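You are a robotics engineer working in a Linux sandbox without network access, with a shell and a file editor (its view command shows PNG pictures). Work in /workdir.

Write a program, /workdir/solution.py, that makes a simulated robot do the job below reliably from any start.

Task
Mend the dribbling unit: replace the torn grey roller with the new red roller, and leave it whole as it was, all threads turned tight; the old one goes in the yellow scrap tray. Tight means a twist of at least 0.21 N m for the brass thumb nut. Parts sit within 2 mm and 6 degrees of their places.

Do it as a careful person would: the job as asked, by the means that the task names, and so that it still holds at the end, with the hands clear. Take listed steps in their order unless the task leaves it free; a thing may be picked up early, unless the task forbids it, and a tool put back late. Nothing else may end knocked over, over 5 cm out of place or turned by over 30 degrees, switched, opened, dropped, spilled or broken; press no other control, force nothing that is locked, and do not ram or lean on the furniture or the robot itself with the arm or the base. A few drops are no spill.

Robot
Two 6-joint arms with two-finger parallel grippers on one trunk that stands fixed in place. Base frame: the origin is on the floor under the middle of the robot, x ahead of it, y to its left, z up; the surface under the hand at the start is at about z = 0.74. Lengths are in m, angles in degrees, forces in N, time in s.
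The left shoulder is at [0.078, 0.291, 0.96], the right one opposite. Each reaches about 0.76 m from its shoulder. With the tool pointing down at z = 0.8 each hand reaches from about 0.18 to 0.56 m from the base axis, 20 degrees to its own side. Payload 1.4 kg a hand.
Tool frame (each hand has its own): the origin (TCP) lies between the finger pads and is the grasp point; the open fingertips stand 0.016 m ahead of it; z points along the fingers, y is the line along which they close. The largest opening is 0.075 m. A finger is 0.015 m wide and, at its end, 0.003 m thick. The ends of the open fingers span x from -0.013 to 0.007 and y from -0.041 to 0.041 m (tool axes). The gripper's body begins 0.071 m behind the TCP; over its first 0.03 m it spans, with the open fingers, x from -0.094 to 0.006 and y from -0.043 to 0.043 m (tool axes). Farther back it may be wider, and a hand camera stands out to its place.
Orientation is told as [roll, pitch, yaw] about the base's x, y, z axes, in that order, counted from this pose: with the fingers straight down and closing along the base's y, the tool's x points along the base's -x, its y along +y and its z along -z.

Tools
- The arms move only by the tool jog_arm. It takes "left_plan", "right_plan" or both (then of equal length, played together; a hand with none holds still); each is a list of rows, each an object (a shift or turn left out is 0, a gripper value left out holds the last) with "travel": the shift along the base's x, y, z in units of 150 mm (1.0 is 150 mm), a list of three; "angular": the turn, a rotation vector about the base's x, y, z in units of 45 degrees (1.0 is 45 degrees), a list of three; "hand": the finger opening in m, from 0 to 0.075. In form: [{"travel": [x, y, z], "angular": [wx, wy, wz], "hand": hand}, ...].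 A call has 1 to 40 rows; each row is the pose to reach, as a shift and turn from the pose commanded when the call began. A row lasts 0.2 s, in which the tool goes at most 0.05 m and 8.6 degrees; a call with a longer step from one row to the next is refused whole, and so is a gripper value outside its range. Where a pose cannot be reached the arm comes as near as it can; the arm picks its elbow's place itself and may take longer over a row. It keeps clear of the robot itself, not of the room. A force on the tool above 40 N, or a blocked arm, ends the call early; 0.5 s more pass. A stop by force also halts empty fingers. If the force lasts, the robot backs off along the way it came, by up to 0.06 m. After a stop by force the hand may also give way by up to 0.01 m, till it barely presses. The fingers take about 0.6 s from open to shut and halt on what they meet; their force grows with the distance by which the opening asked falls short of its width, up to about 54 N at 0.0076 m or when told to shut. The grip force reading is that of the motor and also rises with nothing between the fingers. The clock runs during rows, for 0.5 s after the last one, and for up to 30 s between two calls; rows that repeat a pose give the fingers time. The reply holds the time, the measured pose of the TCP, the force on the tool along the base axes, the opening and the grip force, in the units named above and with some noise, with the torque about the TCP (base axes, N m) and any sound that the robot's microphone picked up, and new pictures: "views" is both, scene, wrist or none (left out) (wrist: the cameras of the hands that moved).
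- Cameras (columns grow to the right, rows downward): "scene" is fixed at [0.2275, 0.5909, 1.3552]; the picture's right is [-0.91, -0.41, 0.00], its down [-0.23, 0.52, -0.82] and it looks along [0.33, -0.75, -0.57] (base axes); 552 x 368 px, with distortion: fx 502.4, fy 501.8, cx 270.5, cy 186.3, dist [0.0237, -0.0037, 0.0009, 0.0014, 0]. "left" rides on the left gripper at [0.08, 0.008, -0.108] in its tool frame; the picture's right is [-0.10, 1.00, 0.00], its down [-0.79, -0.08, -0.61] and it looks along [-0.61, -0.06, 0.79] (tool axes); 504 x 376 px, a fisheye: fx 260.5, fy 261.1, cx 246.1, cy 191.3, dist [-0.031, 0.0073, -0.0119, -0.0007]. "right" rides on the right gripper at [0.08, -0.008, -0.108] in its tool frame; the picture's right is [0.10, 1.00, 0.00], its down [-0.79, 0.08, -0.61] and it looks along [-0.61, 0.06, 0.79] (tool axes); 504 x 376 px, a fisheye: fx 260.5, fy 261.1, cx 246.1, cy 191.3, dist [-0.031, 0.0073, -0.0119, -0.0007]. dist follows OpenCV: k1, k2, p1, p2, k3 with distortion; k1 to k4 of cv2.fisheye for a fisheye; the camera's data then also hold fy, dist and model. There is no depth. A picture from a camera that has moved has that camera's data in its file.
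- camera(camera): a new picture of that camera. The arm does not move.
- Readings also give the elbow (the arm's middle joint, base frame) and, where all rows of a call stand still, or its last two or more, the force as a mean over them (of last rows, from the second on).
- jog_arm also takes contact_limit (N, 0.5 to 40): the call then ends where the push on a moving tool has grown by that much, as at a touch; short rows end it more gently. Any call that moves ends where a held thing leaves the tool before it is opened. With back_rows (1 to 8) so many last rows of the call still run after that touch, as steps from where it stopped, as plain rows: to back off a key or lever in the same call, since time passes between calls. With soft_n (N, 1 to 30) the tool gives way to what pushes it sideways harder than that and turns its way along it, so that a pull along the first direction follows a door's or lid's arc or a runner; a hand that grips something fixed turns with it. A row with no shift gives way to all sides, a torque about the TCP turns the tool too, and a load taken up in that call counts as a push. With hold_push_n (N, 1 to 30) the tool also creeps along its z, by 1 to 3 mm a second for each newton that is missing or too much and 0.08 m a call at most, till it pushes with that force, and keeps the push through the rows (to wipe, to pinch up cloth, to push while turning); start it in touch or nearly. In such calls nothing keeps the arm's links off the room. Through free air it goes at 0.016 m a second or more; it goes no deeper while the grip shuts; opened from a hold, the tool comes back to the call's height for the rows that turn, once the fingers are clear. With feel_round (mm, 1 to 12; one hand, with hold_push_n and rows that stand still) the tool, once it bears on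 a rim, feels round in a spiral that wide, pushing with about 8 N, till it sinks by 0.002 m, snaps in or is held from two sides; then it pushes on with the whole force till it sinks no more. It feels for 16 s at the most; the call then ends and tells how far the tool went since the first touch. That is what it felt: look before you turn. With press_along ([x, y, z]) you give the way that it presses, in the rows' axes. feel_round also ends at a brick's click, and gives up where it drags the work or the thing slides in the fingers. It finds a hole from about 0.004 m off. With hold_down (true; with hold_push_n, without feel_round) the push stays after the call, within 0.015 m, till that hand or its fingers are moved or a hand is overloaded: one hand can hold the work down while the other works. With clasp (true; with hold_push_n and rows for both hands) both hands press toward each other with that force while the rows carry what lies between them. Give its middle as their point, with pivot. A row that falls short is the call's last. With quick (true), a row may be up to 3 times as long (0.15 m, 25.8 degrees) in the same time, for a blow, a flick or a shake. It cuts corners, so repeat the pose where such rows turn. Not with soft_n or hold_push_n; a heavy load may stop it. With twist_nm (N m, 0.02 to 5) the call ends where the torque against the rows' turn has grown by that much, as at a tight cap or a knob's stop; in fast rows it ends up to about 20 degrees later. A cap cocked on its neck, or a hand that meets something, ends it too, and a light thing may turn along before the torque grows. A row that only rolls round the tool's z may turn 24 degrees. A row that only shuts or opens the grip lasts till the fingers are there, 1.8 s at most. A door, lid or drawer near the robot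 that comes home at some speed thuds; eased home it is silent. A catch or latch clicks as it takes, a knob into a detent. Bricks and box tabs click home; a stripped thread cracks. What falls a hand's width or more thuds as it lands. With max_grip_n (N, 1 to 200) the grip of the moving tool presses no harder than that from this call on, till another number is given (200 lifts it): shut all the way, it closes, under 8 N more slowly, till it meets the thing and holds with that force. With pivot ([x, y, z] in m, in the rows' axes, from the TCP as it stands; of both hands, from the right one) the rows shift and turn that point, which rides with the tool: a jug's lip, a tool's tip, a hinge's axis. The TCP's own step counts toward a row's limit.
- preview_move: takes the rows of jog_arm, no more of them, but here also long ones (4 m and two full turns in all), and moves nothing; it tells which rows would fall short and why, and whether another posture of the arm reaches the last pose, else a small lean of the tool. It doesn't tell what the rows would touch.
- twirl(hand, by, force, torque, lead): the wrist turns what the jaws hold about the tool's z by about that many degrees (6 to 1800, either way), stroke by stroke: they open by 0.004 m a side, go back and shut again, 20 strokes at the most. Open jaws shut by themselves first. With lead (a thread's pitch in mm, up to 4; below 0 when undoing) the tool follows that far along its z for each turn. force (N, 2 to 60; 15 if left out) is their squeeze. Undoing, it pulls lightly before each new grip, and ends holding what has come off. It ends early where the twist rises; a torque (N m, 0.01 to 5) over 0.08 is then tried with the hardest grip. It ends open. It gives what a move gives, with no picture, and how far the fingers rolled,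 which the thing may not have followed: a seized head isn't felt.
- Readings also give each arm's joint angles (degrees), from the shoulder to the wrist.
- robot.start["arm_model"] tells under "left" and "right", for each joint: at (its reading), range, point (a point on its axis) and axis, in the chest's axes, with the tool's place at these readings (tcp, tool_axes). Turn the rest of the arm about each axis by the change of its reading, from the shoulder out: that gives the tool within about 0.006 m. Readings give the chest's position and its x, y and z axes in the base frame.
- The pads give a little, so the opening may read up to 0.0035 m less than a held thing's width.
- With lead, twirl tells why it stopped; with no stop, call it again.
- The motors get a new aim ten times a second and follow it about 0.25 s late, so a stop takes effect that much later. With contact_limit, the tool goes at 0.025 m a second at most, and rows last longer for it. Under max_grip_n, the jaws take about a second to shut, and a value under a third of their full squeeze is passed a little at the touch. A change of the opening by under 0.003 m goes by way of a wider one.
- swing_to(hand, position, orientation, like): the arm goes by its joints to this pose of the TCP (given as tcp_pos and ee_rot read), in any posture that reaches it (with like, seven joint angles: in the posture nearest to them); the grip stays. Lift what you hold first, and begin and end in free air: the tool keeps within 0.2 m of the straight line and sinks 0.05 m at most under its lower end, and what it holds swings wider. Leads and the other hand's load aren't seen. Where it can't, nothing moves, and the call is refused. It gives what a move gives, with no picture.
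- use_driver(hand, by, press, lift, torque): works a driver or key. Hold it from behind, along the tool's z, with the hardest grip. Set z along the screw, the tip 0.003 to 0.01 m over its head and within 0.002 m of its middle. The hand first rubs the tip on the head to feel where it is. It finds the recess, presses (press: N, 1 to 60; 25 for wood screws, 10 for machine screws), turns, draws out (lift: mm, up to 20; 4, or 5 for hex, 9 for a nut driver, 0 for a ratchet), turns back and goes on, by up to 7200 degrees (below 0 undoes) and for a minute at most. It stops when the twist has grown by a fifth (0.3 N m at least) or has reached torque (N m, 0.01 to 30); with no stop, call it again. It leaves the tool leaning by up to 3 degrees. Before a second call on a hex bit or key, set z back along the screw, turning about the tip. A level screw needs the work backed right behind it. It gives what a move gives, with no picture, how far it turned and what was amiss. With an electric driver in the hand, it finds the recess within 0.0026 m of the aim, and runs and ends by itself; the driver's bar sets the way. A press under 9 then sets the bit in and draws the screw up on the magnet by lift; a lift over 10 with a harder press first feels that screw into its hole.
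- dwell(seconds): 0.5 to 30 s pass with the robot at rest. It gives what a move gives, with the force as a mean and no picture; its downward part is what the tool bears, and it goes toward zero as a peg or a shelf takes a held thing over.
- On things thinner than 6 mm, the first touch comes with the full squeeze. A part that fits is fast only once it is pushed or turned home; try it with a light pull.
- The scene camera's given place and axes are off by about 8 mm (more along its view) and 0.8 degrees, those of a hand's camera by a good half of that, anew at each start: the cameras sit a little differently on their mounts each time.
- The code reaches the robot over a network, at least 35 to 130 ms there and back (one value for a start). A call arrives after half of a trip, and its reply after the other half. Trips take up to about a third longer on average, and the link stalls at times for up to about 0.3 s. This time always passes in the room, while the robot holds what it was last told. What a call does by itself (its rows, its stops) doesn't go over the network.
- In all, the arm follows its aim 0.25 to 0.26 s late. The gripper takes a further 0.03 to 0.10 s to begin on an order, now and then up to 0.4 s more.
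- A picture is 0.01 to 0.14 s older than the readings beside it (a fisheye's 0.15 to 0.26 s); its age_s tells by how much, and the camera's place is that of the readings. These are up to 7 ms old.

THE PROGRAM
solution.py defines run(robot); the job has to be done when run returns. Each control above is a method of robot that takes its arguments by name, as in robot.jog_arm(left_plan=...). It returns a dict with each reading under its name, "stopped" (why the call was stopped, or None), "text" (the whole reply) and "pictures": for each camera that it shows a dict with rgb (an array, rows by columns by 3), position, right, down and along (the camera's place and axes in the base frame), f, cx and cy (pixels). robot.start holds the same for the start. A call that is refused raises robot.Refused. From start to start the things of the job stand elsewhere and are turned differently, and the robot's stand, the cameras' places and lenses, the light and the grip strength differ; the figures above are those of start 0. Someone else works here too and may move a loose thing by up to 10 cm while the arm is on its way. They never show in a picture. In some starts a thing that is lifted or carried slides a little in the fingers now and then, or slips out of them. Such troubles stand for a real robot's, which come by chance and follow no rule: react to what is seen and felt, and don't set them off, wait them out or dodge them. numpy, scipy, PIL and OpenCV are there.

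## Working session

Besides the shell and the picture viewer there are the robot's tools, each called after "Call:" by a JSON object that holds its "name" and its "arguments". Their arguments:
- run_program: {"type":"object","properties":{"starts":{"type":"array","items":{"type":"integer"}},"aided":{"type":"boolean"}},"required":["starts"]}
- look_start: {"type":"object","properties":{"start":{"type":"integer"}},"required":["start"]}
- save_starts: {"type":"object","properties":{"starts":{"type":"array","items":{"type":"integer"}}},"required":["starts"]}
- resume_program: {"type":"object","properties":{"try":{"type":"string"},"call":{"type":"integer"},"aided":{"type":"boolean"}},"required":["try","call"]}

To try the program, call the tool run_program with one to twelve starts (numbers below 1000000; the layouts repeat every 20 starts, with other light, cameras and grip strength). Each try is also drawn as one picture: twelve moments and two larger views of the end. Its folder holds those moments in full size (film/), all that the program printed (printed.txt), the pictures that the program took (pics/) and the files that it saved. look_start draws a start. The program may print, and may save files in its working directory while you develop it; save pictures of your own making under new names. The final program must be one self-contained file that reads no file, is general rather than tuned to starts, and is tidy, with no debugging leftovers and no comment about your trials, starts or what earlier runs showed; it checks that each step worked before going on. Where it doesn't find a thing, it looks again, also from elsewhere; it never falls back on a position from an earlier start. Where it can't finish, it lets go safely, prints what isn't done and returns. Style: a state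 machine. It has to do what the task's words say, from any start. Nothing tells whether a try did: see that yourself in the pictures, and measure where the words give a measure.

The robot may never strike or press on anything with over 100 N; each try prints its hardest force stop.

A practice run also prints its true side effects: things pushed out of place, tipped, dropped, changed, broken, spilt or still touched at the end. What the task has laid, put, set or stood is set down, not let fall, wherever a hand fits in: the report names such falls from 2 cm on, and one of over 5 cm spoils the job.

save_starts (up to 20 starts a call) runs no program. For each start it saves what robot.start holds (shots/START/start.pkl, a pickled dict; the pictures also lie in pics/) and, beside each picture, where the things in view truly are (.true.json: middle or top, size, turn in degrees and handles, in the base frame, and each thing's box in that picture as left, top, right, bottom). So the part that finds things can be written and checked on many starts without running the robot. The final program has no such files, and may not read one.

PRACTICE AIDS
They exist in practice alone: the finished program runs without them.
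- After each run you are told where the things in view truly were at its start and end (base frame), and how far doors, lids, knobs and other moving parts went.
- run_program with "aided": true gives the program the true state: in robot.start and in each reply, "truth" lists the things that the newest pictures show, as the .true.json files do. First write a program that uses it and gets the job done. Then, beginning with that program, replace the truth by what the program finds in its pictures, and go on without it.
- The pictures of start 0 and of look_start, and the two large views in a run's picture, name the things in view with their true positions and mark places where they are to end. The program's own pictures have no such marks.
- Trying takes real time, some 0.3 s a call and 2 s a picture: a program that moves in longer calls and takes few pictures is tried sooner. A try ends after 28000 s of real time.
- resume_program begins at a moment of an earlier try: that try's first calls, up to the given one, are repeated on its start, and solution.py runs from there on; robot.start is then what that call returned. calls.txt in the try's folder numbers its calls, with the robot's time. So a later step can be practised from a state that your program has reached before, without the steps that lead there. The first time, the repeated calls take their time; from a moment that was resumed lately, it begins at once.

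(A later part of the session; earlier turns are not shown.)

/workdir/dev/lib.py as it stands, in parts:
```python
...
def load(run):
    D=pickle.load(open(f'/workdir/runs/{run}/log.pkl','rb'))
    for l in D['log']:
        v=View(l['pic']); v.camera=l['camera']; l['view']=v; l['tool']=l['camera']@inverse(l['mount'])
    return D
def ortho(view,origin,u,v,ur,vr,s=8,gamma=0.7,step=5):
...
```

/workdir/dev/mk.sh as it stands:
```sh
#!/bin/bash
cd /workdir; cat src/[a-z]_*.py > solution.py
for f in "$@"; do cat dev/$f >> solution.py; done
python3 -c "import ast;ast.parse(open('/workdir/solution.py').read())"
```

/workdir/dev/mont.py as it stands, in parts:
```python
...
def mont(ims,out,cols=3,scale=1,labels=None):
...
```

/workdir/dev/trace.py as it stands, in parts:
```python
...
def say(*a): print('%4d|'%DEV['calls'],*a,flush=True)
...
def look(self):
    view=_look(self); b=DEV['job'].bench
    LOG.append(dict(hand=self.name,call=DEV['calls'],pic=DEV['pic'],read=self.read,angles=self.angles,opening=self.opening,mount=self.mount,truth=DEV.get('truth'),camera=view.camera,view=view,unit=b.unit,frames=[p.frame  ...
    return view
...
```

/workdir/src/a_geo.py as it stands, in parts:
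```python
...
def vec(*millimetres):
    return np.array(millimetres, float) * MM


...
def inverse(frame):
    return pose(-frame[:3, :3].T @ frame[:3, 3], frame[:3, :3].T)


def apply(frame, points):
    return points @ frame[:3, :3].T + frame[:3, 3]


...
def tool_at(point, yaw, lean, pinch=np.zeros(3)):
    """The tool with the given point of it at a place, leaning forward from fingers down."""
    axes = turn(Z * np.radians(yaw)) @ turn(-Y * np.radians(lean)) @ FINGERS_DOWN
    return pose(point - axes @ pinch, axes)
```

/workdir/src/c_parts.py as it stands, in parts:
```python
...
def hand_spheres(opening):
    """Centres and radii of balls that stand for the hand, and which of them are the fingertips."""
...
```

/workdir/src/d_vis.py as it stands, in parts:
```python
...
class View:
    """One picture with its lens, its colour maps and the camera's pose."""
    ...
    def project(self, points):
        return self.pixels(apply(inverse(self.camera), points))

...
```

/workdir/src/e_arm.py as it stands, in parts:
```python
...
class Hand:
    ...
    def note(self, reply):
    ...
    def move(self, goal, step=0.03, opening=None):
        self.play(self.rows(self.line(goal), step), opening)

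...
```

```bash
cd /workdir; grep -v "learn\|merits" runs/024_start4/printed.txt | awk '/refit/{n++; if(n>3) next} !/refit/{n=0} {print}' | cut -c1-170 | head -150
```

```text
 118| --- carry
 119|   travel r (445 -87 802.5 y-31 t29) lag [-0.7 -0.3 -1.4] o41.8 F[-2.1 -2.4 0.6] Tz-0.01 5s
 121|     refit c5 0.64 m0.68 (448 -88 740.3 y-30 t1) [-2.4 1.2 0.8 -0.6 0.1 0.1]
 122|   creep r (445 -85 777.8 y-30 t29) lag [1.0 0.2 -1.3] o41.8 F[-2.5 -3.2 0.4] Tz0.04 2s
 124|     refit c5 0.65 m0.70 (448 -88 740.2 y-30 t1) [-0.2 0.3 -0.1 -0.0 -0.0 0.0]
 125|   creep r (442 -88 758.6 y-30 t29) lag [0.4 -1.1 -1.8] o41.8 F[-3.3 -2.4 1.4] Tz0.00 2s
 127|   rise r (440 -87 789.8 y-30 t29) lag [-1.4 -0.6 -0.6] o26.9 F[3.1 3.1 -1.1] Tz0.04 2s
 129|     refit c5 0.49 m0.55 (446 -90 768.3 y-30 t0) [-0.2 -2.3 -0.3 0.5 -0.5 0.0]
 129|   lift brass thumb nut [507 102 803] y-90 t0 [439 -89 776] y-43 t0 5s
 130|   travel r (499 7 837.7 y-29 t30) lag [0.5 1.7 -1.1] o26.9 F[-5.7 -5.6 -1.2] Tz0.03 6s
 133| ######## DROP 1 (503 2 820.0 y-29 t0) [507 102 803] y-90 t0 [345 -96 753] y-4 t90
 133| TROUBLE dropped
 133| --- recover
 135|   rise r (497 6 855.8 y-29 t30) lag [-0.9 0.4 0.8] o51.9 F[-1.9 -1.9 -1.5] Tz0.04 1s
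 138|   travel r (360 -119 849.4 y-48 t22) lag [0.6 -0.9 -0.5] o74.9 F[2.8 4.4 0.2] Tz0.07 5s
 141|   travel r (359 -118 850.0 y12 t22) lag [-0.0 -0.1 -0.0] o74.9 F[1.2 1.5 -0.7] Tz-0.03 3s
 143|     refit c5 0.46 m0.53 (351 -93 753.2 y-94 t90) [-3.7 2.9 5.9 -0.3 0.0 6.3]
 143|     refit c5 0.31 m0.38 (350 -92 753.8 y-93 t91) [-1.1 1.0 0.6 1.1 -0.1 0.3]
 143|     refit c5 0.40 m0.47 (354 -96 747.9 y-108 t57) [1.5 0.1 -1.0 -4.6 -4.0 -8.2]
 143|   examine True [358.9 -118.2 740.0] (350 -92 753.8 y87 t91) [507 102 803] y-90 t0 [345 -96 753] y-4 t90 26s
 143| --- carry
 144|   travel r (349 -113 807.7 y-94 t46) lag [-0.4 -0.1 -1.1] o41.9 F[-0.6 0.8 2.6] Tz-0.01 16s
 146|     refit c5 0.35 m0.41 (351 -92 754.9 y-93 t96) [0.4 0.7 1.1 5.0 -0.3 0.7]
 147|   creep r (350 -113 781.5 y-92 t51) lag [0.4 -0.2 -0.7] o41.9 F[-2.0 0.1 1.9] Tz-0.04 2s
 149|     refit c5 0.29 m0.40 (351 -93 754.8 y-93 t92) [-0.1 -1.0 -0.1 -3.8 0.2 -0.4]
 150|    ! jog_arm ['stopped in row 4 (right hand): the force on the tool passed its limit at 43 N (the readings are from after the stop); the commanded pose is now the m
 151| TROUBLE stopped in row 4 (right hand): the force on the tool passed its limit at 43 N (the readings are from after the stop); the commanded pose is now the measured
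 151| --- recover
 153|   rise r (351 -111 855.3 y-93 t50) lag [0.3 0.1 0.3] o52.5 F[1.2 -0.1 -2.2] Tz0.03 3s
 153| --- carry
 154|   travel r (349 -114 810.0 y-93 t47) lag [-0.8 -0.3 0.7] o41.5 F[0.3 -0.6 2.7] Tz0.06 5s
 156|     refit c5 0.35 m0.45 (351 -91 755.3 y-93 t98) [0.2 1.6 0.6 6.0 -0.3 -0.2]
 157|   creep r (351 -112 785.3 y-93 t54) lag [0.9 0.0 5.4] o40.7 F[-8.6 -6.8 20.4] Tz-1.08 3s
 159|     refit c5 0.35 m0.46 (351 -93 754.9 y-93 t92) [-0.2 -1.7 -0.4 -5.9 0.4 -0.2]
 160|    ! jog_arm ['stopped in row 5 (right hand): the force on the tool passed its limit at 42 N (the readings are from after the stop); the commanded pose is now the m
 161| TROUBLE stopped in row 5 (right hand): the force on the tool passed its limit at 42 N (the readings are from after the stop); the commanded pose is now the measured
 161| --- recover
 163|   rise r (350 -112 856.9 y-93 t52) lag [-0.8 0.4 1.9] o52.1 F[1.4 -0.9 -2.5] Tz0.05 3s
 163| --- carry
 164|   travel r (349 -114 808.2 y-93 t47) lag [-0.2 -0.5 -1.2] o42.1 F[0.4 -1.5 1.9] Tz0.04 4s
 166|     refit c5 0.33 m0.40 (351 -91 755.7 y-92 t97) [0.0 1.5 0.8 5.2 -0.2 1.2]
 167|   creep r (350 -112 784.5 y-92 t53) lag [0.3 0.5 2.0] o42.0 F[-3.2 -2.3 9.7] Tz-0.50 3s
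 169|     refit c5 0.30 m0.41 (351 -93 755.3 y-93 t92) [-0.0 -1.4 -0.4 -5.1 0.3 -1.0]
 170|    ! jog_arm ['stopped in row 5 (right hand): the force on the tool passed its limit at 41 N (the readings are from after the stop); the commanded pose is now the m
 171| TROUBLE stopped in row 5 (right hand): the force on the tool passed its limit at 41 N (the readings are from after the stop); the commanded pose is now the measured
 171| --- recover
 173|   rise r (351 -110 855.5 y-92 t52) lag [0.3 -0.0 0.5] o54.1 F[0.6 -0.3 -2.4] Tz-0.02 2s
 173| --- carry
 174|   travel r (347 -114 809.0 y-93 t47) lag [-2.1 -0.7 -0.8] o41.9 F[1.5 -1.1 1.7] Tz0.04 4s
 176|     refit c5 0.35 m0.42 (351 -91 755.7 y-93 t98) [0.2 1.4 0.5 5.6 -0.3 0.7]
 177|   creep r (352 -111 785.5 y-92 t54) lag [0.5 1.3 3.4] o41.4 F[-4.5 -4.5 13.7] Tz-0.52 3s
 179|     refit c5 0.30 m0.42 (351 -93 755.3 y-93 t92) [-0.2 -1.6 -0.5 -5.8 0.4 -0.9]
 180|   creep r (353 -110 778.2 y-93 t51) lag [3.8 5.2 17.0] o41.9 F[-1.2 -11.3 33.0] Tz0.42 3s
 181|    ! jog_arm ['stopped in row 1 (right hand): the force on the tool passed its limit at 40 N (the readings are from after the stop); the commanded pose is now the m
 182| TROUBLE stopped in row 1 (right hand): the force on the tool passed its limit at 40 N (the readings are from after the stop); the commanded pose is now the measured
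 182| --- recover
 184|   rise r (353 -109 856.9 y-93 t53) lag [0.5 0.2 1.9] o50.6 F[1.8 -0.1 -1.9] Tz0.02 3s
 184| --- carry
 185|   travel r (349 -114 809.5 y-94 t47) lag [-0.6 -0.2 -0.3] o41.6 F[1.0 -1.0 1.2] Tz-0.06 4s
 187|     refit c5 0.04 m0.12 (356 -91 755.8 y-91 t92) [5.9 2.0 0.5 -0.2 -0.0 2.3]
 187| TROUBLE the brass thumb nut is no longer where it was seen
 187| --- recover
 189|   rise r (350 -114 855.0 y-93 t47) lag [0.9 -0.4 0.0] o53.7 F[1.1 0.2 -2.6] Tz-0.02 2s
 192|   travel r (367 -101 850.1 y-52 t22) lag [-0.6 -1.0 0.1] o74.4 F[-2.4 -2.4 0.1] Tz-0.01 3s
 195|   travel r (368 -99 849.0 y9 t22) lag [0.3 0.4 -1.0] o74.4 F[1.8 0.8 0.1] Tz0.02 2s
 197|     refit c5 0.55 m0.61 (366 -94 755.5 y-97 t89) [-3.4 4.1 6.3 -0.6 0.1 3.0]
 197|     refit c5 0.34 m0.40 (365 -92 755.6 y-93 t97) [-1.0 1.5 0.1 7.1 -0.9 4.4]
 197|     refit c5 0.39 m0.46 (364 -113 756.0 y83 t90) [-1.0 0.9 3.0 -0.1 0.0 2.9]
 197|   examine True [367.6 -99.9 740.0] (365 -92 755.6 y87 t97) [507 102 803] y-90 t0 [360 -98 753] y172 t90 23s
 197| --- carry
 198|   travel r (364 -111 806.4 y-93 t43) lag [-0.9 -1.1 -0.8] o41.8 F[-0.9 -0.5 2.3] Tz-0.02 20s
 200|     refit c5 0.44 m0.53 (367 -93 755.7 y-96 t95) [1.6 -1.1 0.0 -1.2 0.2 -3.7]
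 201|   creep r (365 -110 781.5 y-96 t41) lag [-0.9 -0.1 -0.1] o41.8 F[-1.3 -0.7 2.1] Tz0.01 3s
 203|     refit c5 0.40 m0.48 (368 -94 755.6 y-96 t94) [0.8 -0.7 -0.0 -1.4 0.2 -0.2]
 204|   creep r (367 -111 763.7 y-96 t40) lag [0.6 0.2 0.6] o41.8 F[-1.6 -0.9 3.5] Tz0.06 2s
 206|   rise r (365 -112 792.4 y-96 t40) lag [-2.0 -0.9 -0.7] o27.1 F[1.5 -0.8 -3.3] Tz0.02 2s
 208|     refit c5 0.28 m0.37 (365 -95 781.5 y-97 t93) [1.4 -0.1 -0.8 -0.7 0.1 0.1]
 208|     refit c5 0.31 m0.39 (365 -95 778.4 y-97 t93) [1.4 0.1 -3.8 -0.9 0.1 0.1]
 208|   lift brass thumb nut [507 102 803] y-90 t0 [ 358 -100  780] y175 t89 7s
 208|   choose None 0s
 208|   choose (390 -41 741.0 y-30 t9) 2s
 208|   choose (390 -41 741.0 y-30 t9) 2s
 209|   travel r (383 -39 792.8 y-29 t45) lag [-2.4 -3.1 -0.3] o27.1 F[-0.3 -0.9 1.2] Tz0.01 13s
 211|     refit c5 0.34 m0.39 (390 -44 773.4 y-30 t8) [1.8 1.0 -0.0 -0.9 -0.5 0.0]
 212|   creep r (386 -35 766.4 y-30 t44) lag [-0.3 -0.4 -2.2] o27.1 F[-2.0 -2.9 1.1] Tz0.03 4s
 214|     refit c5 0.55 m0.62 (391 -37 751.0 y-30 t11) [0.8 -0.3 -0.4 0.4 -0.0 -0.1]
 215|   press r (383 -37 757.5 y-30 t42) lag [-1.9 -2.8 -13.7] o27.2 F[-3.4 -0.7 9.2] Tz0.10 4s
 216|   lower [1.1 -0.5][507 102 803] y-90 t0 [385 -37 748] y-50 t6 5s
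 218|   rise r (384 -37 789.2 y-30 t43) lag [1.1 -0.2 1.7] o38.9 F[1.6 2.7 -0.7] Tz0.00 1s
 220|     refit c5 0.57 m0.64 (389 -39 738.6 y-30 t0) [0.0 2.4 -2.6 -4.0 -9.7 -0.0]
 220|   release [507 102 803] y-90 t0 [384 -37 747] y-50 t0 | [491  50 797] y-90 t0 | [476  50 778] y-90 t0 | [359  95 753] y-17 t0 5s
 220| --- carry
 221|   travel r (383 -42 801.1 y30 t30) lag [-1.9 -0.9 -1.7] o42.0 F[1.8 1.9 -0.8] Tz-0.03 4s
 223|     refit c5 0.64 m0.69 (390 -40 740.0 y30 t0) [0.3 -1.4 1.4 -0.4 0.7 0.0]
 224|   creep r (385 -43 776.7 y30 t29) lag [-2.2 -1.2 -2.3] o42.0 F[-1.6 -1.4 1.2] Tz0.02 2s
 226|     refit c5 0.63 m0.67 (388 -40 740.2 y30 t0) [-1.4 0.1 0.2 0.3 -0.0 -0.0]
 227|   creep r (385 -41 761.1 y30 t30) lag [-1.2 0.3 -0.6] o42.0 F[-2.3 -2.1 1.7] Tz-0.07 1s
 229|   rise r (386 -40 791.3 y30 t30) lag [-0.1 1.0 -0.3] o26.2 F[0.7 1.6 -2.9] Tz-0.02 2s
 231|     refit c5 0.65 m0.70 (389 -39 769.6 y30 t0) [-0.6 0.4 -0.2 0.1 -0.5 -0.0]
 231|   lift brass thumb nut [507 102 803] y-90 t0 [384 -36 776] y-50 t0 6s
 231| ######## RECOVERED in 7 steps 300s
 232|   travel r (514 -12 839.5 y31 t29) lag [-1.4 -0.5 -1.4] o26.2 F[-4.8 -3.5 -1.2] Tz-0.06 5s
 235| ######## DROP 2 (518 -11 820.0 y31 t0) [507 102 803] y-90 t0 [515 -85 747] y138 t180
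 235| TROUBLE dropped
 235| --- recover
 237|   rise r (515 -11 855.7 y31 t30) lag [-0.4 0.7 0.7] o51.3 F[3.5 3.0 -1.2] Tz-0.09 1s
 240|   travel r (524 -86 850.2 y-40 t22) lag [-0.8 -0.1 0.2] o74.9 F[-0.6 -0.1 0.1] Tz-0.01 3s
 243|   travel r (525 -87 849.7 y21 t22) lag [0.2 -0.4 -0.3] o74.9 F[-0.3 -0.8 -2.5] Tz-0.02 2s
 245|     refit c5 0.63 m0.70 (522 -86 752.6 y160 t178) [-4.1 3.2 6.4 -1.0 -1.7 -0.0]
 245|     refit c5 0.67 m0.72 (522 -86 753.1 y160 t178) [0.3 0.1 0.5 0.6 0.2 0.0]
 245|     refit c5 0.55 m0.62 (518 -87 751.2 y52 t154) [-1.8 3.6 -0.3 -16.8 -8.4 -8.8]
 245|   examine True [525.3 -86.2 740.0] (522 -86 753.1 y164 t2) [507 102 803] y-90 t0 [515 -85 747] y138 t180 24s
 245| --- carry
 246|   travel r (514 -83 799.6 y-16 t38) lag [-0.6 0.3 -1.3] o41.9 F[0.4 0.5 2.8] Tz0.01 22s
 248|     refit c5 0.64 m0.67 (522 -86 753.6 y-16 t179) [-0.8 -0.3 0.4 0.1 0.9 -0.0]
 249|   creep r (513 -85 775.9 y-16 t37) lag [-1.3 -0.6 -0.7] o41.9 F[-4.2 -2.8 1.6] Tz-0.01 3s
 251|     refit c5 0.54 m0.58 (521 -86 753.6 y-16 t179) [-0.7 0.2 0.1 0.2 1.1 -0.0]
 252|   creep r (515 -82 758.3 y-16 t36) lag [1.3 0.7 1.0] o41.9 F[-0.9 -0.2 0.9] Tz-0.06 2s
 254|   rise r (514 -82 786.0 y-16 t35) lag [-0.5 0.5 -1.3] o26.4 F[1.4 1.3 -3.6] Tz-0.06 3s
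 256|     refit c5 0.45 m0.50 (519 -84 780.3 y-16 t178) [0.9 2.2 0.0 0.1 0.6 -0.0]
 256|   lift brass thumb nut [507 102 803] y-90 t0 [514 -83 773] y136 t179 7s
 256|   choose None 0s
 256|   choose None 1s
 256|   choose (390 19 755.8 y-60 t99) 3s
 256|   choose (390 19 755.8 y-60 t99) 3s
 257|   travel r (391 16 797.3 y-60 t44) lag [-0.2 -0.4 -0.8] o26.4 F[-0.4 -0.6 1.3] Tz0.03 19s
 259|     refit c5 0.53 m0.60 (392 19 791.1 y-61 t99) [0.0 0.2 -0.6 0.5 0.2 -0.2]
 260|   creep r (394 17 774.3 y-60 t43) lag [1.8 0.4 -0.4] o26.4 F[0.5 0.6 -0.3] Tz-0.01 5s
 262|     refit c5 0.47 m0.54 (393 19 766.2 y-60 t99) [0.0 -0.0 -0.1 -0.2 -0.1 -0.0]
 263|   press r (394 16 768.9 y-60 t44) lag [1.1 0.6 -5.9] o26.4 F[4.1 0.2 3.7] Tz-0.01 5s
 264|   press r (393 16 768.5 y-60 t44) lag [0.8 0.5 -6.3] o26.4 F[2.9 -0.5 6.4] Tz0.01 2s
 265|   lower [1.8 5.3][507 102 803] y-90 t0 [384  27 759] y48 t100 8s
 267|   rise r (392 15 798.3 y-60 t44) lag [-1.2 -1.3 -0.2] o38.6 F[-0.3 -1.1 -0.7] Tz0.00 2s
 269|     refit c5 0.34 m0.43 (391 16 758.1 y-59 t90) [-1.2 -3.8 -3.1 7.6 4.6 1.1]
 269|   release [507 102 803] y-90 t0 [383  24 753] y31 t90 | [491  50 797] y-90 t0 | [476  50 778] y-90 t0 | [359  95 753] y-17 t0 7s
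 269| --- carry
 270|   travel r (239 -360 971.1 y1 t5) lag [-1.2 -0.2 1.1] o38.6 F[-0.4 -0.8 -1.5] Tz0.04 6s
 271|   travel l (381 32 814.6 y-59 t45) lag [0.3 -0.6 0.6] o41.8 F[-2.5 2.8 0.8] Tz0.02 5s
 273|     refit c5 0.65 m0.75 (392 15 753.2 y-58 t90) [0.5 -0.2 -4.9 -0.2 -0.1 1.2]
 274|   creep l (382 33 782.8 y-57 t45) lag [0.6 0.2 1.3] o41.8 F[-1.7 1.9 2.1] Tz-0.04 3s
 276|     refit c5 0.50 m0.58 (392 15 752.9 y-58 t89) [-0.3 0.2 -0.3 0.9 0.6 -0.2]
 277|   creep l (378 34 762.4 y-58 t44) lag [-1.0 0.9 0.2] o41.8 F[-2.0 1.9 1.4] Tz0.02 2s
 279|   rise l (379 35 792.2 y-58 t43) lag [-0.2 2.1 -0.0] o27.0 F[-1.1 -0.1 -3.4] Tz0.03 2s
 281|     refit c5 0.53 m0.57 (390 16 781.4 y-58 t87) [1.4 -1.4 0.6 0.8 0.5 0.1]
 281|   lift brass thumb nut [507 102 803] y-90 t0 [382  24 782] y30 t89 6s
 281|   choose (390 19 740.0 y-150 t0) 1s
 281|   choose (390 19 740.0 y-150 t0) 1s
 282|   travel l (381 15 797.1 y-151 t44) lag [-0.9 0.2 -0.2] o27.0 F[-0.9 3.1 0.8] Tz0.01 8s
 284|     refit c5 0.70 m0.75 (392 21 771.1 y-150 t4) [1.5 1.0 -1.9 2.7 -4.6 -0.1]
 285|   creep l (383 16 773.7 y-150 t39) lag [-0.3 1.1 -1.5] o27.0 F[-1.9 3.0 0.9] Tz0.01 5s
```

View /workdir/runs/024_start4/film.png

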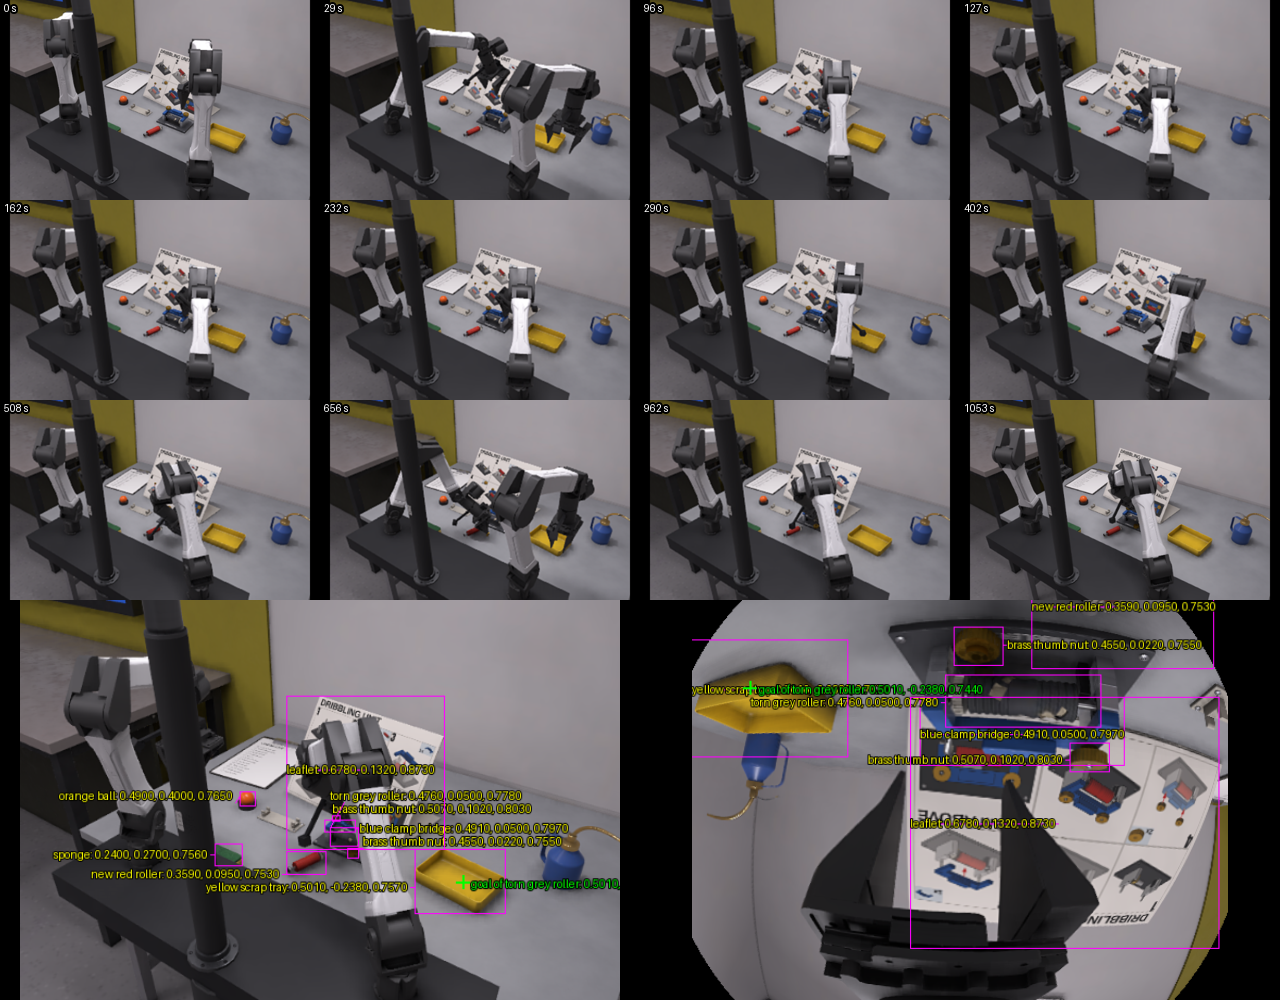

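```bash
cd /workdir; grep -v "learn\|merits" runs/024_start4/printed.txt | awk '/refit/{n++; if(n>2) next} !/refit/{n=0} {print}' | cut -c1-150 | sed -n '146,225p'; ls runs/024_start4/film; python3 - <<'E'
import pickle
D=pickle.load(open('/workdir/runs/024_start4/log.pkl','rb'))
last=None
for l in D['log']:
    for t in l['truth']:
        if t['name']=='yellow scrap tray' and 'centre' in t and t['centre']!=last: print(l['call'],t['centre'],t['yaw']); last=t['centre']
E
```

```text
 284|     refit c5 0.70 m0.75 (392 21 771.1 y-150 t4) [1.5 1.0 -1.9 2.7 -4.6 -0.1]
 285|   creep l (383 16 773.7 y-150 t39) lag [-0.3 1.1 -1.5] o27.0 F[-1.9 3.0 0.9] Tz0.01 5s
 287|     refit c5 0.73 m0.79 (391 19 748.1 y-150 t2) [0.3 0.2 -0.6 0.9 -1.3 0.0]
 288|   press l (383 16 763.1 y-150 t40) lag [0.4 2.7 -12.1] o27.0 F[-1.6 -1.7 6.3] Tz0.09 4s
 289|   lower [3.1 -1.5][507 102 803] y-90 t0 [386  23 748] y-133 t5 5s
 291|   rise l (381 19 791.7 y-150 t41) lag [-1.7 2.2 -1.5] o38.9 F[0.6 -1.8 -1.7] Tz-0.04 1s
 293|     refit c5 0.42 m0.65 (390 20 740.6 y-150 t3) [-1.8 0.6 1.8 -0.6 -0.4 -0.0]
 293|   release [507 102 803] y-90 t0 [385  22 747] y-133 t0 | [491  50 797] y-90 t0 | [476  50 778] y-90 t0 | [359  95 753] y-17 t0 6s
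 293| --- carry
 294|   travel l (384 19 803.7 y14 t33) lag [-0.7 0.6 -0.9] o41.9 F[2.2 -3.5 -1.9] Tz-0.02 5s
 296|     refit c5 0.64 m0.68 (389 20 739.9 y13 t0) [-1.0 -0.4 -0.7 -0.9 2.9 -0.1]
 297|   creep l (386 17 778.5 y13 t30) lag [1.1 -1.4 0.5] o41.9 F[-0.7 0.9 0.3] Tz0.03 2s
 299|     refit c5 0.69 m0.73 (388 21 739.4 y13 t1) [-1.0 0.8 -0.5 0.3 -0.6 0.0]
 300|   creep l (382 19 758.5 y14 t31) lag [-0.1 -1.5 0.4] o41.9 F[-1.0 -0.1 0.9] Tz-0.04 2s
 302|   rise l (381 20 788.2 y13 t30) lag [-1.0 -0.8 0.1] o25.5 F[-0.6 0.1 -2.3] Tz-0.06 2s
 304|     refit c5 0.76 m0.81 (389 22 768.5 y14 t1) [-0.5 -0.6 0.0 0.0 -1.0 -0.0]
 304|   lift brass thumb nut [507 102 803] y-90 t0 [384  24 776] y-133 t1 6s
 304| ######## RECOVERED in 3 steps 241s
 305|   travel l (485 24 849.4 y0 t29) lag [0.3 -0.1 0.2] o25.5 F[-4.4 1.9 -1.0] Tz0.06 5s
 308| ######## DROP 3 (490 24 830.0 y1 t0) [507 102 803] y-90 t0 [486  24 799] y-145 t31
 308| TROUBLE dropped
 308| --- recover
 310|   rise l (484 24 855.0 y0 t29) lag [0.3 -0.3 0.0] o51.9 F[-1.5 1.6 -0.5] Tz0.03 1s
 313|   travel l (500 22 879.7 y-59 t22) lag [-0.6 -0.0 -0.0] o75.2 F[0.5 -0.9 0.4] Tz-0.02 3s
 316|   travel l (499 22 878.9 y2 t22) lag [-1.0 0.3 -0.9] o75.2 F[4.7 -3.1 -1.0] Tz0.10 2s
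 318|     refit c5 0.46 m0.51 (485 22 810.0 y30 t149) [3.1 4.6 1.6 -25.7 19.0 -12.8]
 318|     refit c5 0.72 m0.75 (485 22 810.1 y29 t148) [-0.2 0.4 0.1 -1.7 -1.3 -1.2]
 318|   examine True [500.2 22.1 794.7] (495 24 793.2 y8 t32) [507 102 803] y-90 t0 [486  24 799] y-145 t31 23s
 318| --- carry
 319|   travel l (489 27 860.3 y35 t15) lag [0.2 0.5 -0.4] o42.1 F[3.7 -2.0 -0.5] Tz-0.03 13s
 321|     refit c5 0.80 m0.82 (495 23 794.0 y34 t32) [-0.4 -0.4 0.8 0.0 0.1 0.2]
 322|   creep l (487 26 832.9 y34 t15) lag [-0.3 1.1 -2.0] o42.1 F[0.9 -0.2 1.2] Tz0.05 2s
 324|     refit c5 0.77 m0.79 (495 23 793.9 y34 t32) [-0.1 0.2 -0.1 0.1 -0.1 0.0]
 325|   creep l (487 25 817.7 y34 t15) lag [-1.2 -0.5 -0.9] o42.1 F[0.5 -0.6 0.6] Tz0.00 1s
 327|   rise l (488 26 847.6 y34 t15) lag [-0.2 0.7 -0.9] o25.7 F[-1.0 0.3 -1.8] Tz0.00 2s
 329|     refit c5 0.76 m0.79 (495 23 824.0 y35 t32) [-0.7 -1.8 -0.7 0.2 0.0 0.1]
 329|   lift brass thumb nut [507 102 803] y-90 t0 [486  24 830] y-143 t30 5s
 329|   choose (390 154 740.0 y90 t0) 1s
 329|   choose (390 154 740.0 y90 t0) 1s
 330|   travel l (389 163 797.5 y90 t27) lag [-1.0 1.0 -1.6] o25.7 F[0.4 0.2 0.5] Tz-0.02 6s
 332|     refit c5 0.74 m0.81 (392 157 776.3 y90 t0) [0.1 0.1 -0.0 -0.1 0.0 -0.0]
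 333|   creep l (392 162 774.7 y90 t27) lag [0.9 1.0 -1.1] o25.7 F[-3.1 0.1 0.9] Tz-0.04 4s
 335|     refit c5 0.81 m0.86 (392 153 750.9 y90 t0) [-0.0 -0.0 0.1 0.0 0.0 -0.0]
 336|   press l (390 159 764.8 y90 t29) lag [-0.9 -1.8 -11.3] o25.7 F[1.4 1.3 4.0] Tz0.02 4s
 337|   lower [4.1 1.3][507 102 803] y-90 t0 [387 152 747] y-95 t3 4s
 339|   rise l (390 159 795.2 y90 t29) lag [0.1 0.1 0.4] o38.7 F[2.2 0.3 -2.1] Tz0.03 1s
 341|     refit c5 0.46 m0.67 (389 150 741.7 y90 t1) [-0.3 -0.2 0.4 0.3 -0.3 0.0]
 341|   release [507 102 803] y-90 t0 [386 152 747] y-95 t0 | [491  50 797] y-90 t0 | [476  50 778] y-90 t0 | [359  95 753] y-17 t0 5s
 341| --- carry
 342|   travel l (391 155 805.1 y-105 t31) lag [0.4 -0.1 -0.7] o42.3 F[0.2 0.7 -1.6] Tz0.02 4s
 344|     refit c5 0.69 m0.76 (390 152 740.3 y-104 t1) [1.1 1.9 -1.4 1.7 -0.7 0.0]
 345|   creep l (389 156 776.8 y-103 t30) lag [-1.7 -0.3 -1.4] o42.3 F[0.4 1.3 -0.4] Tz0.00 2s
 347|     refit c5 0.69 m0.75 (390 152 740.5 y-104 t1) [-0.6 0.2 0.2 0.7 0.3 0.0]
 348|   creep l (394 157 761.8 y-104 t29) lag [0.8 -0.3 0.5] o42.3 F[-0.5 0.8 2.0] Tz0.04 2s
 350|   rise l (393 157 791.5 y-104 t28) lag [-0.1 0.1 0.3] o26.5 F[3.6 -0.6 -1.9] Tz0.02 2s
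 352|     refit c5 0.74 m0.79 (389 151 770.0 y-104 t1) [2.1 -1.2 -0.4 -0.5 -0.1 -0.0]
 352|   lift brass thumb nut [507 102 803] y-90 t0 [386 152 777] y-97 t1 6s
 352| ######## RECOVERED in 2 steps 123s
 353|   travel l (460 24 849.1 y-90 t29) lag [-0.0 -0.7 -1.5] o26.5 F[1.4 -0.9 0.9] Tz-0.02 4s
 356| ######## DROP 4 (460 19 830.0 y-89 t0) [507 102 803] y-90 t0 [455  22 755] y-91 t180
 356| TROUBLE dropped
 356| --- recover
 358|   rise l (460 25 854.0 y-90 t29) lag [-0.1 -0.7 -1.0] o51.3 F[5.1 -2.4 -1.5] Tz-0.02 1s
 361|   travel l (458 17 850.1 y-105 t22) lag [-0.6 0.7 0.1] o75.0 F[-5.7 2.5 0.0] Tz0.03 2s
 364|   travel l (457 16 848.4 y-44 t22) lag [-1.1 -0.3 -1.6] o75.0 F[2.2 0.3 -1.7] Tz0.01 2s
 366|     refit c5 0.42 m0.46 (453 16 744.3 y22 t51) [1.0 0.0 -0.8 1.6 -8.5 2.5]
 366|     refit c5 0.22 m0.24 (452 16 743.9 y23 t51) [-1.1 -0.5 -0.4 -0.1 -0.8 0.5]
 366|   examine True [458.5 16.0 747.0] (461 21 763.3 y99 t2) [507 102 803] y-90 t0 [455  22 755] y-91 t180 24s
 366| --- carry
 367|   travel l (239 361 970.6 y-0 t5) lag [-1.4 0.6 0.6] o75.0 F[1.8 -0.1 -1.2] Tz0.01 13s
 368|   travel r (452 25 809.3 y160 t37) lag [-0.1 0.3 -1.2] o42.1 F[0.4 1.0 0.7] Tz-0.04 4s
 370|     refit c5 0.10 m0.29 (461 21 763.7 y159 t178) [-0.1 -0.7 0.3 -0.0 -0.0 0.0]
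 370| TROUBLE the brass thumb nut is no longer where it was seen
 370| --- recover
 372|   rise r (455 24 854.4 y160 t37) lag [0.2 -0.2 -0.6] o54.4 F[0.1 0.3 -1.9] Tz0.02 1s
 375|   travel r (467 12 849.0 y-23 t22) lag [-0.4 0.6 -1.0] o75.1 F[-1.9 -1.2 -1.7] Tz0.00 4s
 378|   travel r (467 12 849.1 y39 t22) lag [-0.3 0.6 -0.9] o75.1 F[4.3 3.2 -0.4] Tz0.01 3s
 380|     refit c5 0.59 m0.61 (460 21 763.3 y60 t178) [0.2 0.1 -2.3 -1.5 -1.6 -0.0]
 380|     refit c5 0.51 m0.54 (460 20 763.3 y60 t179) [0.3 -0.7 0.0 1.2 0.3 0.0]
 380|   examine True [466.9 11.4 747.0] (460 20 763.2 y165 t1) [507 102 803] y-90 t0 [455  22 755] y-91 t180 27s
00_0s.png
01_29s.png
02_96s.png
03_127s.png
04_162s.png
05_232s.png
06_290s.png
07_402s.png
08_508s.png
09_656s.png
10_962s.png
11_1053s.png
121 [0.5, -0.21, 0.757] -90.0
235 [0.501, -0.238, 0.757] -99.0
```

View /workdir/runs/024_start4/film/07_402s.png

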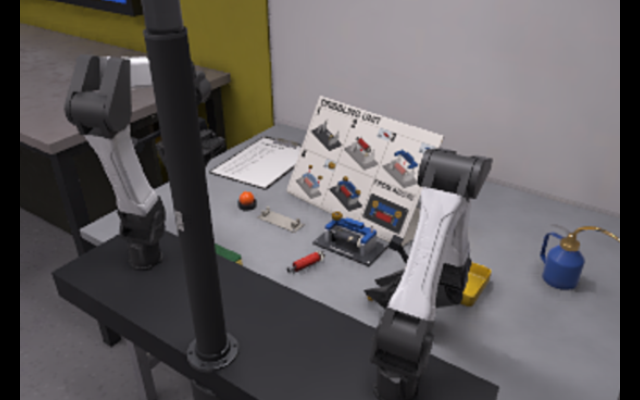

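```bash
cd /workdir; sed -n '140,160p' runs/024_start4/calls.txt; ls runs/024_start4/pics | head -5; ls pics shots/0 shots/0/pics; cat dev/crop.py dev/mont.py
```

```text
140 336.8 s camera
141 340.4 s jog_arm
142 341.5 s dwell
143 341.6 s camera
144 360.5 s jog_arm
145 361.6 s dwell
146 361.7 s camera
147 364.8 s jog_arm
148 365.9 s dwell
149 366.0 s camera
150 369.1 s jog_arm
151 369.9 s swing_to
152 371.1 s jog_arm
153 373.9 s jog_arm
154 379.8 s jog_arm
155 380.9 s dwell
156 380.9 s camera
157 384.1 s jog_arm
158 385.1 s dwell
159 385.2 s camera
160 387.9 s jog_arm
146_right.json
146_right.png
151_right.json
151_right.png
154_right.json
pics:

shots/0:
pics
start.pkl

shots/0/pics:
000_left.json
000_left.png
000_left.true.json
000_right.json
000_right.png
000_right.true.json
000_scene.json
000_scene.png
000_scene.true.json
import cv2,numpy as np,sys
from mont import mont
def crop(f,x0,y0,x1,y1,s,gamma=0.6,grid=False):
    im=cv2.imread(f) if isinstance(f,str) else f
    im=(255*(im/255.)**gamma).astype(np.uint8)
    c=cv2.resize(im[y0:y1,x0:x1],None,fx=s,fy=s,interpolation=cv2.INTER_CUBIC)
    if grid:
        for x in range((x0+9)//10*10,x1,10):
            X=int((x-x0+.5)*s); cv2.line(c,(X,0),(X,6),(0,255,255),1)
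            if x%20==0: cv2.putText(c,str(x),(X-12,18),0,0.4,(0,255,255),1)
        for y in range((y0+9)//10*10,y1,10):
            Y=int((y-y0+.5)*s); cv2.line(c,(0,Y),(6,Y),(0,255,255),1)
            if y%20==0: cv2.putText(c,str(y),(8,Y+4),0,0.4,(0,255,255),1)
    return c
import cv2,numpy as np,sys,glob
def mont(ims,out,cols=3,scale=1,labels=None):
    ims=[cv2.resize(i,None,fx=scale,fy=scale,interpolation=cv2.INTER_CUBIC) if scale!=1 else i.copy() for i in ims]
    H=max(i.shape[0] for i in ims);W=max(i.shape[1] for i in ims)
    cols=min(cols,len(ims)); rows=(len(ims)+cols-1)//cols
    M=np.zeros((rows*H,cols*W,3),np.uint8)
    for k,i in enumerate(ims):
        cv2.putText(i,str(labels[k] if labels else k),(4,18),0,0.6,(0,255,0),2)
        M[k//cols*H:k//cols*H+i.shape[0],k%cols*W:k%cols*W+i.shape[1]]=i
    cv2.imwrite(out,M)
if __name__=='__main__':
    fs=sys.argv[3:]
    mont([cv2.imread(f) for f in fs],'/workdir/v/a.png',int(sys.argv[1]),float(sys.argv[2]),[f.split('/')[-1][:-4] for f in fs])
```

```bash
cd /workdir; cat > dev/x_photo.py <<'E'

RESUME='/workdir/runs/023_start4/ck_117_REMOVE_NUT.pkl'
def main(job):
    b=job.bench; L,R=b.hands; out=[]
    R.move(tool_at(vec(380,-90,900),0,0),opening=0.042)
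    L.move(tool_at(vec(400,150,1040),-90,48),opening=0.075)
    for yaw,lean in ((0,0),(45,0),(90,0),(-45,0),(-90,0),(0,35),(0,-30),(-90,-35),(180,0)):
        try: R.move(tool_at(vec(380,-90,880),yaw,lean))
        except Trouble as e: say(e); continue
        v=L.look(); R.note(L.reply)
        out.append(dict(pic=DEV['pic'],camera=v.camera,tool=R.pose,angles=R.angles,yl=(yaw,lean),scene=L.robot.camera(camera='scene')['pictures']['scene']))
    pickle.dump(out,open('photo.pkl','wb'))
E
dev/mk.sh trace.py x_photo.py
```

```text
(no output)
```

Call:
{"name": "resume_program", "arguments": {"try": "023_start4", "call": 117, "aided": true}}

```text
start 4: the program ran to its end; ended at 330 s after 32 calls; force stops 0; side effects: none; picture: runs/025_start4/film.png
truly, at the start (base frame, m): new red roller middle [0.359, 0.095, 0.753], turned -17.0 degrees; blue clamp bridge middle [0.491, 0.05, 0.797], turned -90.0 degrees; brass thumb nut middle [0.507, 0.102, 0.803], turned -90.0 degrees; brass thumb nut middle [0.507, -0.002, 0.803], turned -90.0 degrees; torn grey roller middle [0.476, 0.05, 0.778], turned -90.0 degrees; yellow scrap tray top [0.5, -0.21, 0.744], turned -90.0 degrees; yellow scrap tray middle [0.5, -0.21, 0.757], turned -90.0 degrees; sponge middle [0.24, 0.27, 0.756]; orange ball middle [0.49, 0.4, 0.765], turned -90.0 degrees
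truly, at the end (base frame, m): new red roller middle [0.359, 0.095, 0.753], turned -17.0 degrees; blue clamp bridge middle [0.491, 0.05, 0.797], turned -90.0 degrees; brass thumb nut middle [0.507, 0.102, 0.803], turned -90.0 degrees; brass thumb nut middle [0.443, -0.086, 0.747], turned -43.0 degrees; torn grey roller middle [0.476, 0.05, 0.778], turned -90.0 degrees; yellow scrap tray top [0.5, -0.21, 0.744], turned -90.0 degrees; yellow scrap tray middle [0.5, -0.21, 0.757], turned -90.0 degrees; sponge middle [0.24, 0.27, 0.756]; leaflet middle [0.678, 0.132, 0.873], turned -99.0 degrees; orange ball middle [0.49, 0.4, 0.765], turned -90.0 degrees; oil can middle [0.64, -0.45, 0.833], turned 60.0 degrees
 137|    ! jog_arm ['right hand out of reach, approached as far as the arm can: row 4 (row 4: joint 6 at its end (1 is at the shoulder); short by 0.001 m and 5.0 degrees)']
 145| the right hand cannot reach [0.4 -0.1 0.9]
 149| the right hand cannot reach [0.4 -0.1 0.9]
```

```bash
cd /workdir/dev; export OMP_NUM_THREADS=1; cat > p1.py <<'E'
from lib import *
P=pickle.load(open('/workdir/runs/025_start4/photo.pkl','rb')); ims=[]
for p in P:
    v=View(p['pic']); v.camera=p['camera']
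    im=(255*np.clip(v.rgb[:,:,::-1]/255.,0,1)**0.6).astype(np.uint8).copy()
    c,r,t=hand_spheres(0.042)
    for q in v.project(apply(p['tool'],c)): cv2.circle(im,tuple(int(a) for a in q),1,(0,0,255),-1)
    ims.append(im[:300,60:440]); print(p['yl'],np.degrees(p['angles']))
mont(ims,'/workdir/v/a.png',4,1.2,[p['yl'] for p in P])
E
python3 p1.py
```

```text
(0, 0) [32.87 31.   87.18 55.81 90.66 30.62]
(45, 0) [ 37.43  32.45  84.38  57.23  90.68 -10.91]
(90, 0) [ 41.77  28.97  90.23  54.54  90.62 -51.61]
(-45, 0) [29.98 25.17 95.91 53.05 90.66 72.43]
(-90, 0) [ 30.14  18.94 104.81  50.12  90.73 116.7 ]
(0, 35) [ 43.23   8.57 121.65  16.92 113.89  34.  ]
(-90, -35) [ 16.4   14.6  125.85  22.43  56.42 107.22]
```

View /workdir/v/a.png

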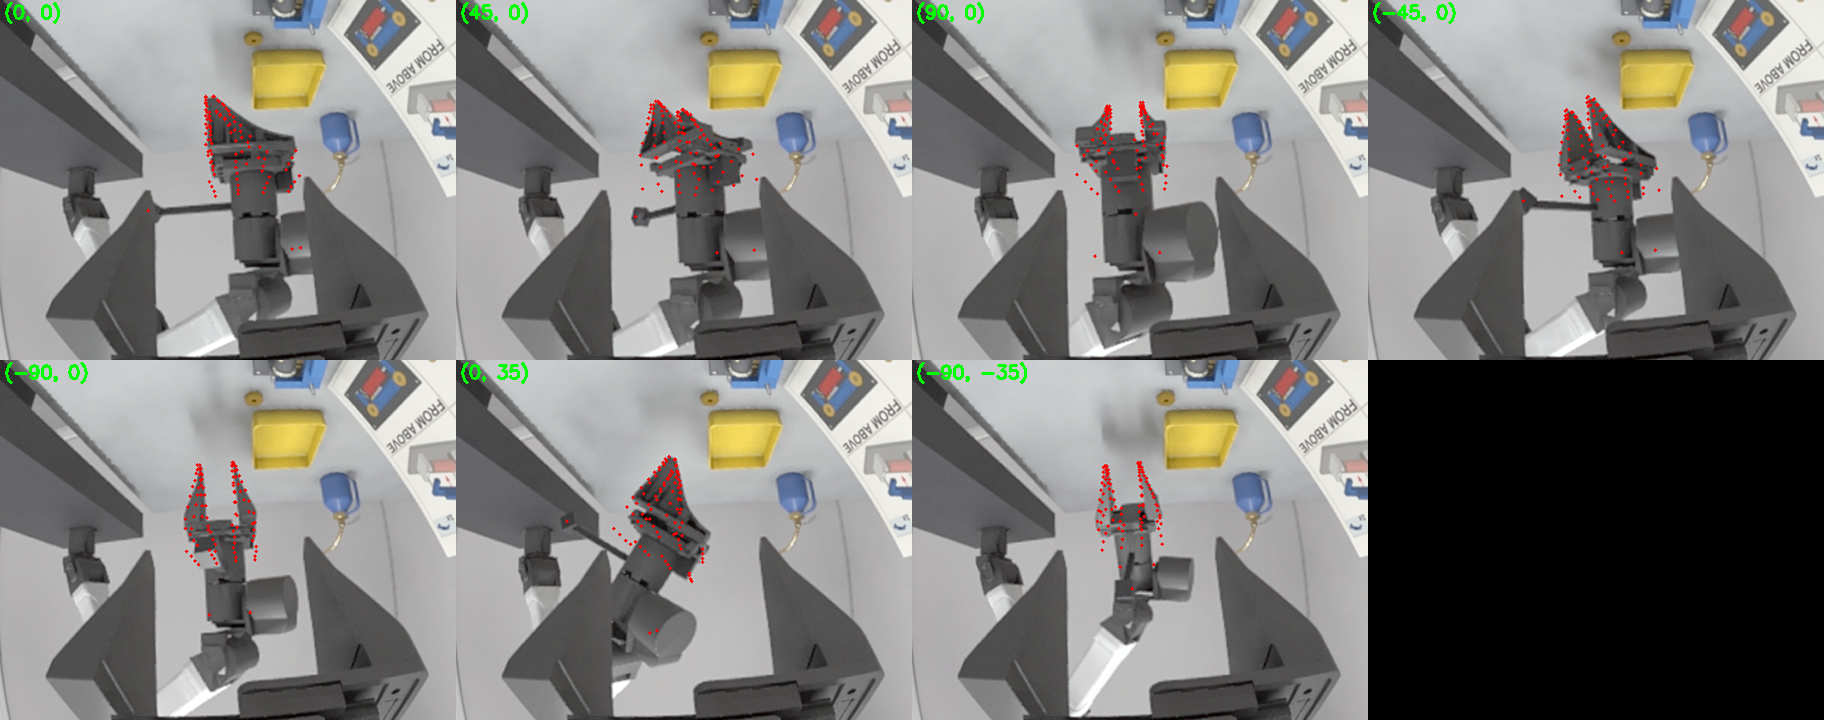

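```bash
cd /workdir/dev; export OMP_NUM_THREADS=1; cat > p2.py <<'E'
from lib import *
P=pickle.load(open('/workdir/runs/025_start4/photo.pkl','rb')); ims=[]
for k,ax,off,ur in ((0,0,0.03,(-130,120)),(5,0,0.03,(-130,120)),(2,1,-0.08,(-125,125)),(4,1,0.0,(-125,125))):
    p=P[k]; v=View(p['pic']); v.camera=p['camera']; T=p['tool']
    o=T[:3,3]+T[:3,1-ax]*off
    im=ortho(v,o,T[:3,ax],T[:3,2],ur,(-260,40),s=2.4,gamma=0.5,step=10)
    ims.append(im); print(inverse(T)@v.camera[:,3])
mont(ims,'/workdir/v/a.png',2,1)
E
python3 p2.py; python3 - <<'E'
import pickle,numpy as np
np.set_printoptions(precision=3,suppress=True)
S=pickle.load(open('/workdir/shots/0/start.pkl','rb')); m=S['arm_model']['right']
A=np.array(m['tool_axes']); 
for p,a,r in zip(m['point'],m['axis'],m['range']): print(A@(np.array(p)-m['tcp']),A@np.array(a),r)
E
```

```text
[-0.02  0.38 -0.18  1.  ]
[-0.13  0.38 -0.13  1.  ]
[-0.38 -0.03 -0.18  1.  ]
[ 0.38  0.03 -0.18  1.  ]
[ 0.255 -0.183  0.065] [-0.003  0.009 -1.   ] [-148.0, 173.0]
[ 0.238 -0.172  0.024] [0.518 0.856 0.006] [-88.0, 118.0]
[ 0.238 -0.172  0.024] [0. 0. 0.] [0.0, 0.0]
[ 0.172 -0.13  -0.228] [0.518 0.856 0.006] [2.0, 175.0]
[-0.044  0.    -0.24 ] [0.518 0.856 0.006] [-88.0, 88.0]
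[-0.078  0.02  -0.166] [ 0.856 -0.518  0.   ] [2.0, 178.0]
[-0.044  0.    -0.131] [ 0. -0.  1.] [-118.0, 118.0]
```

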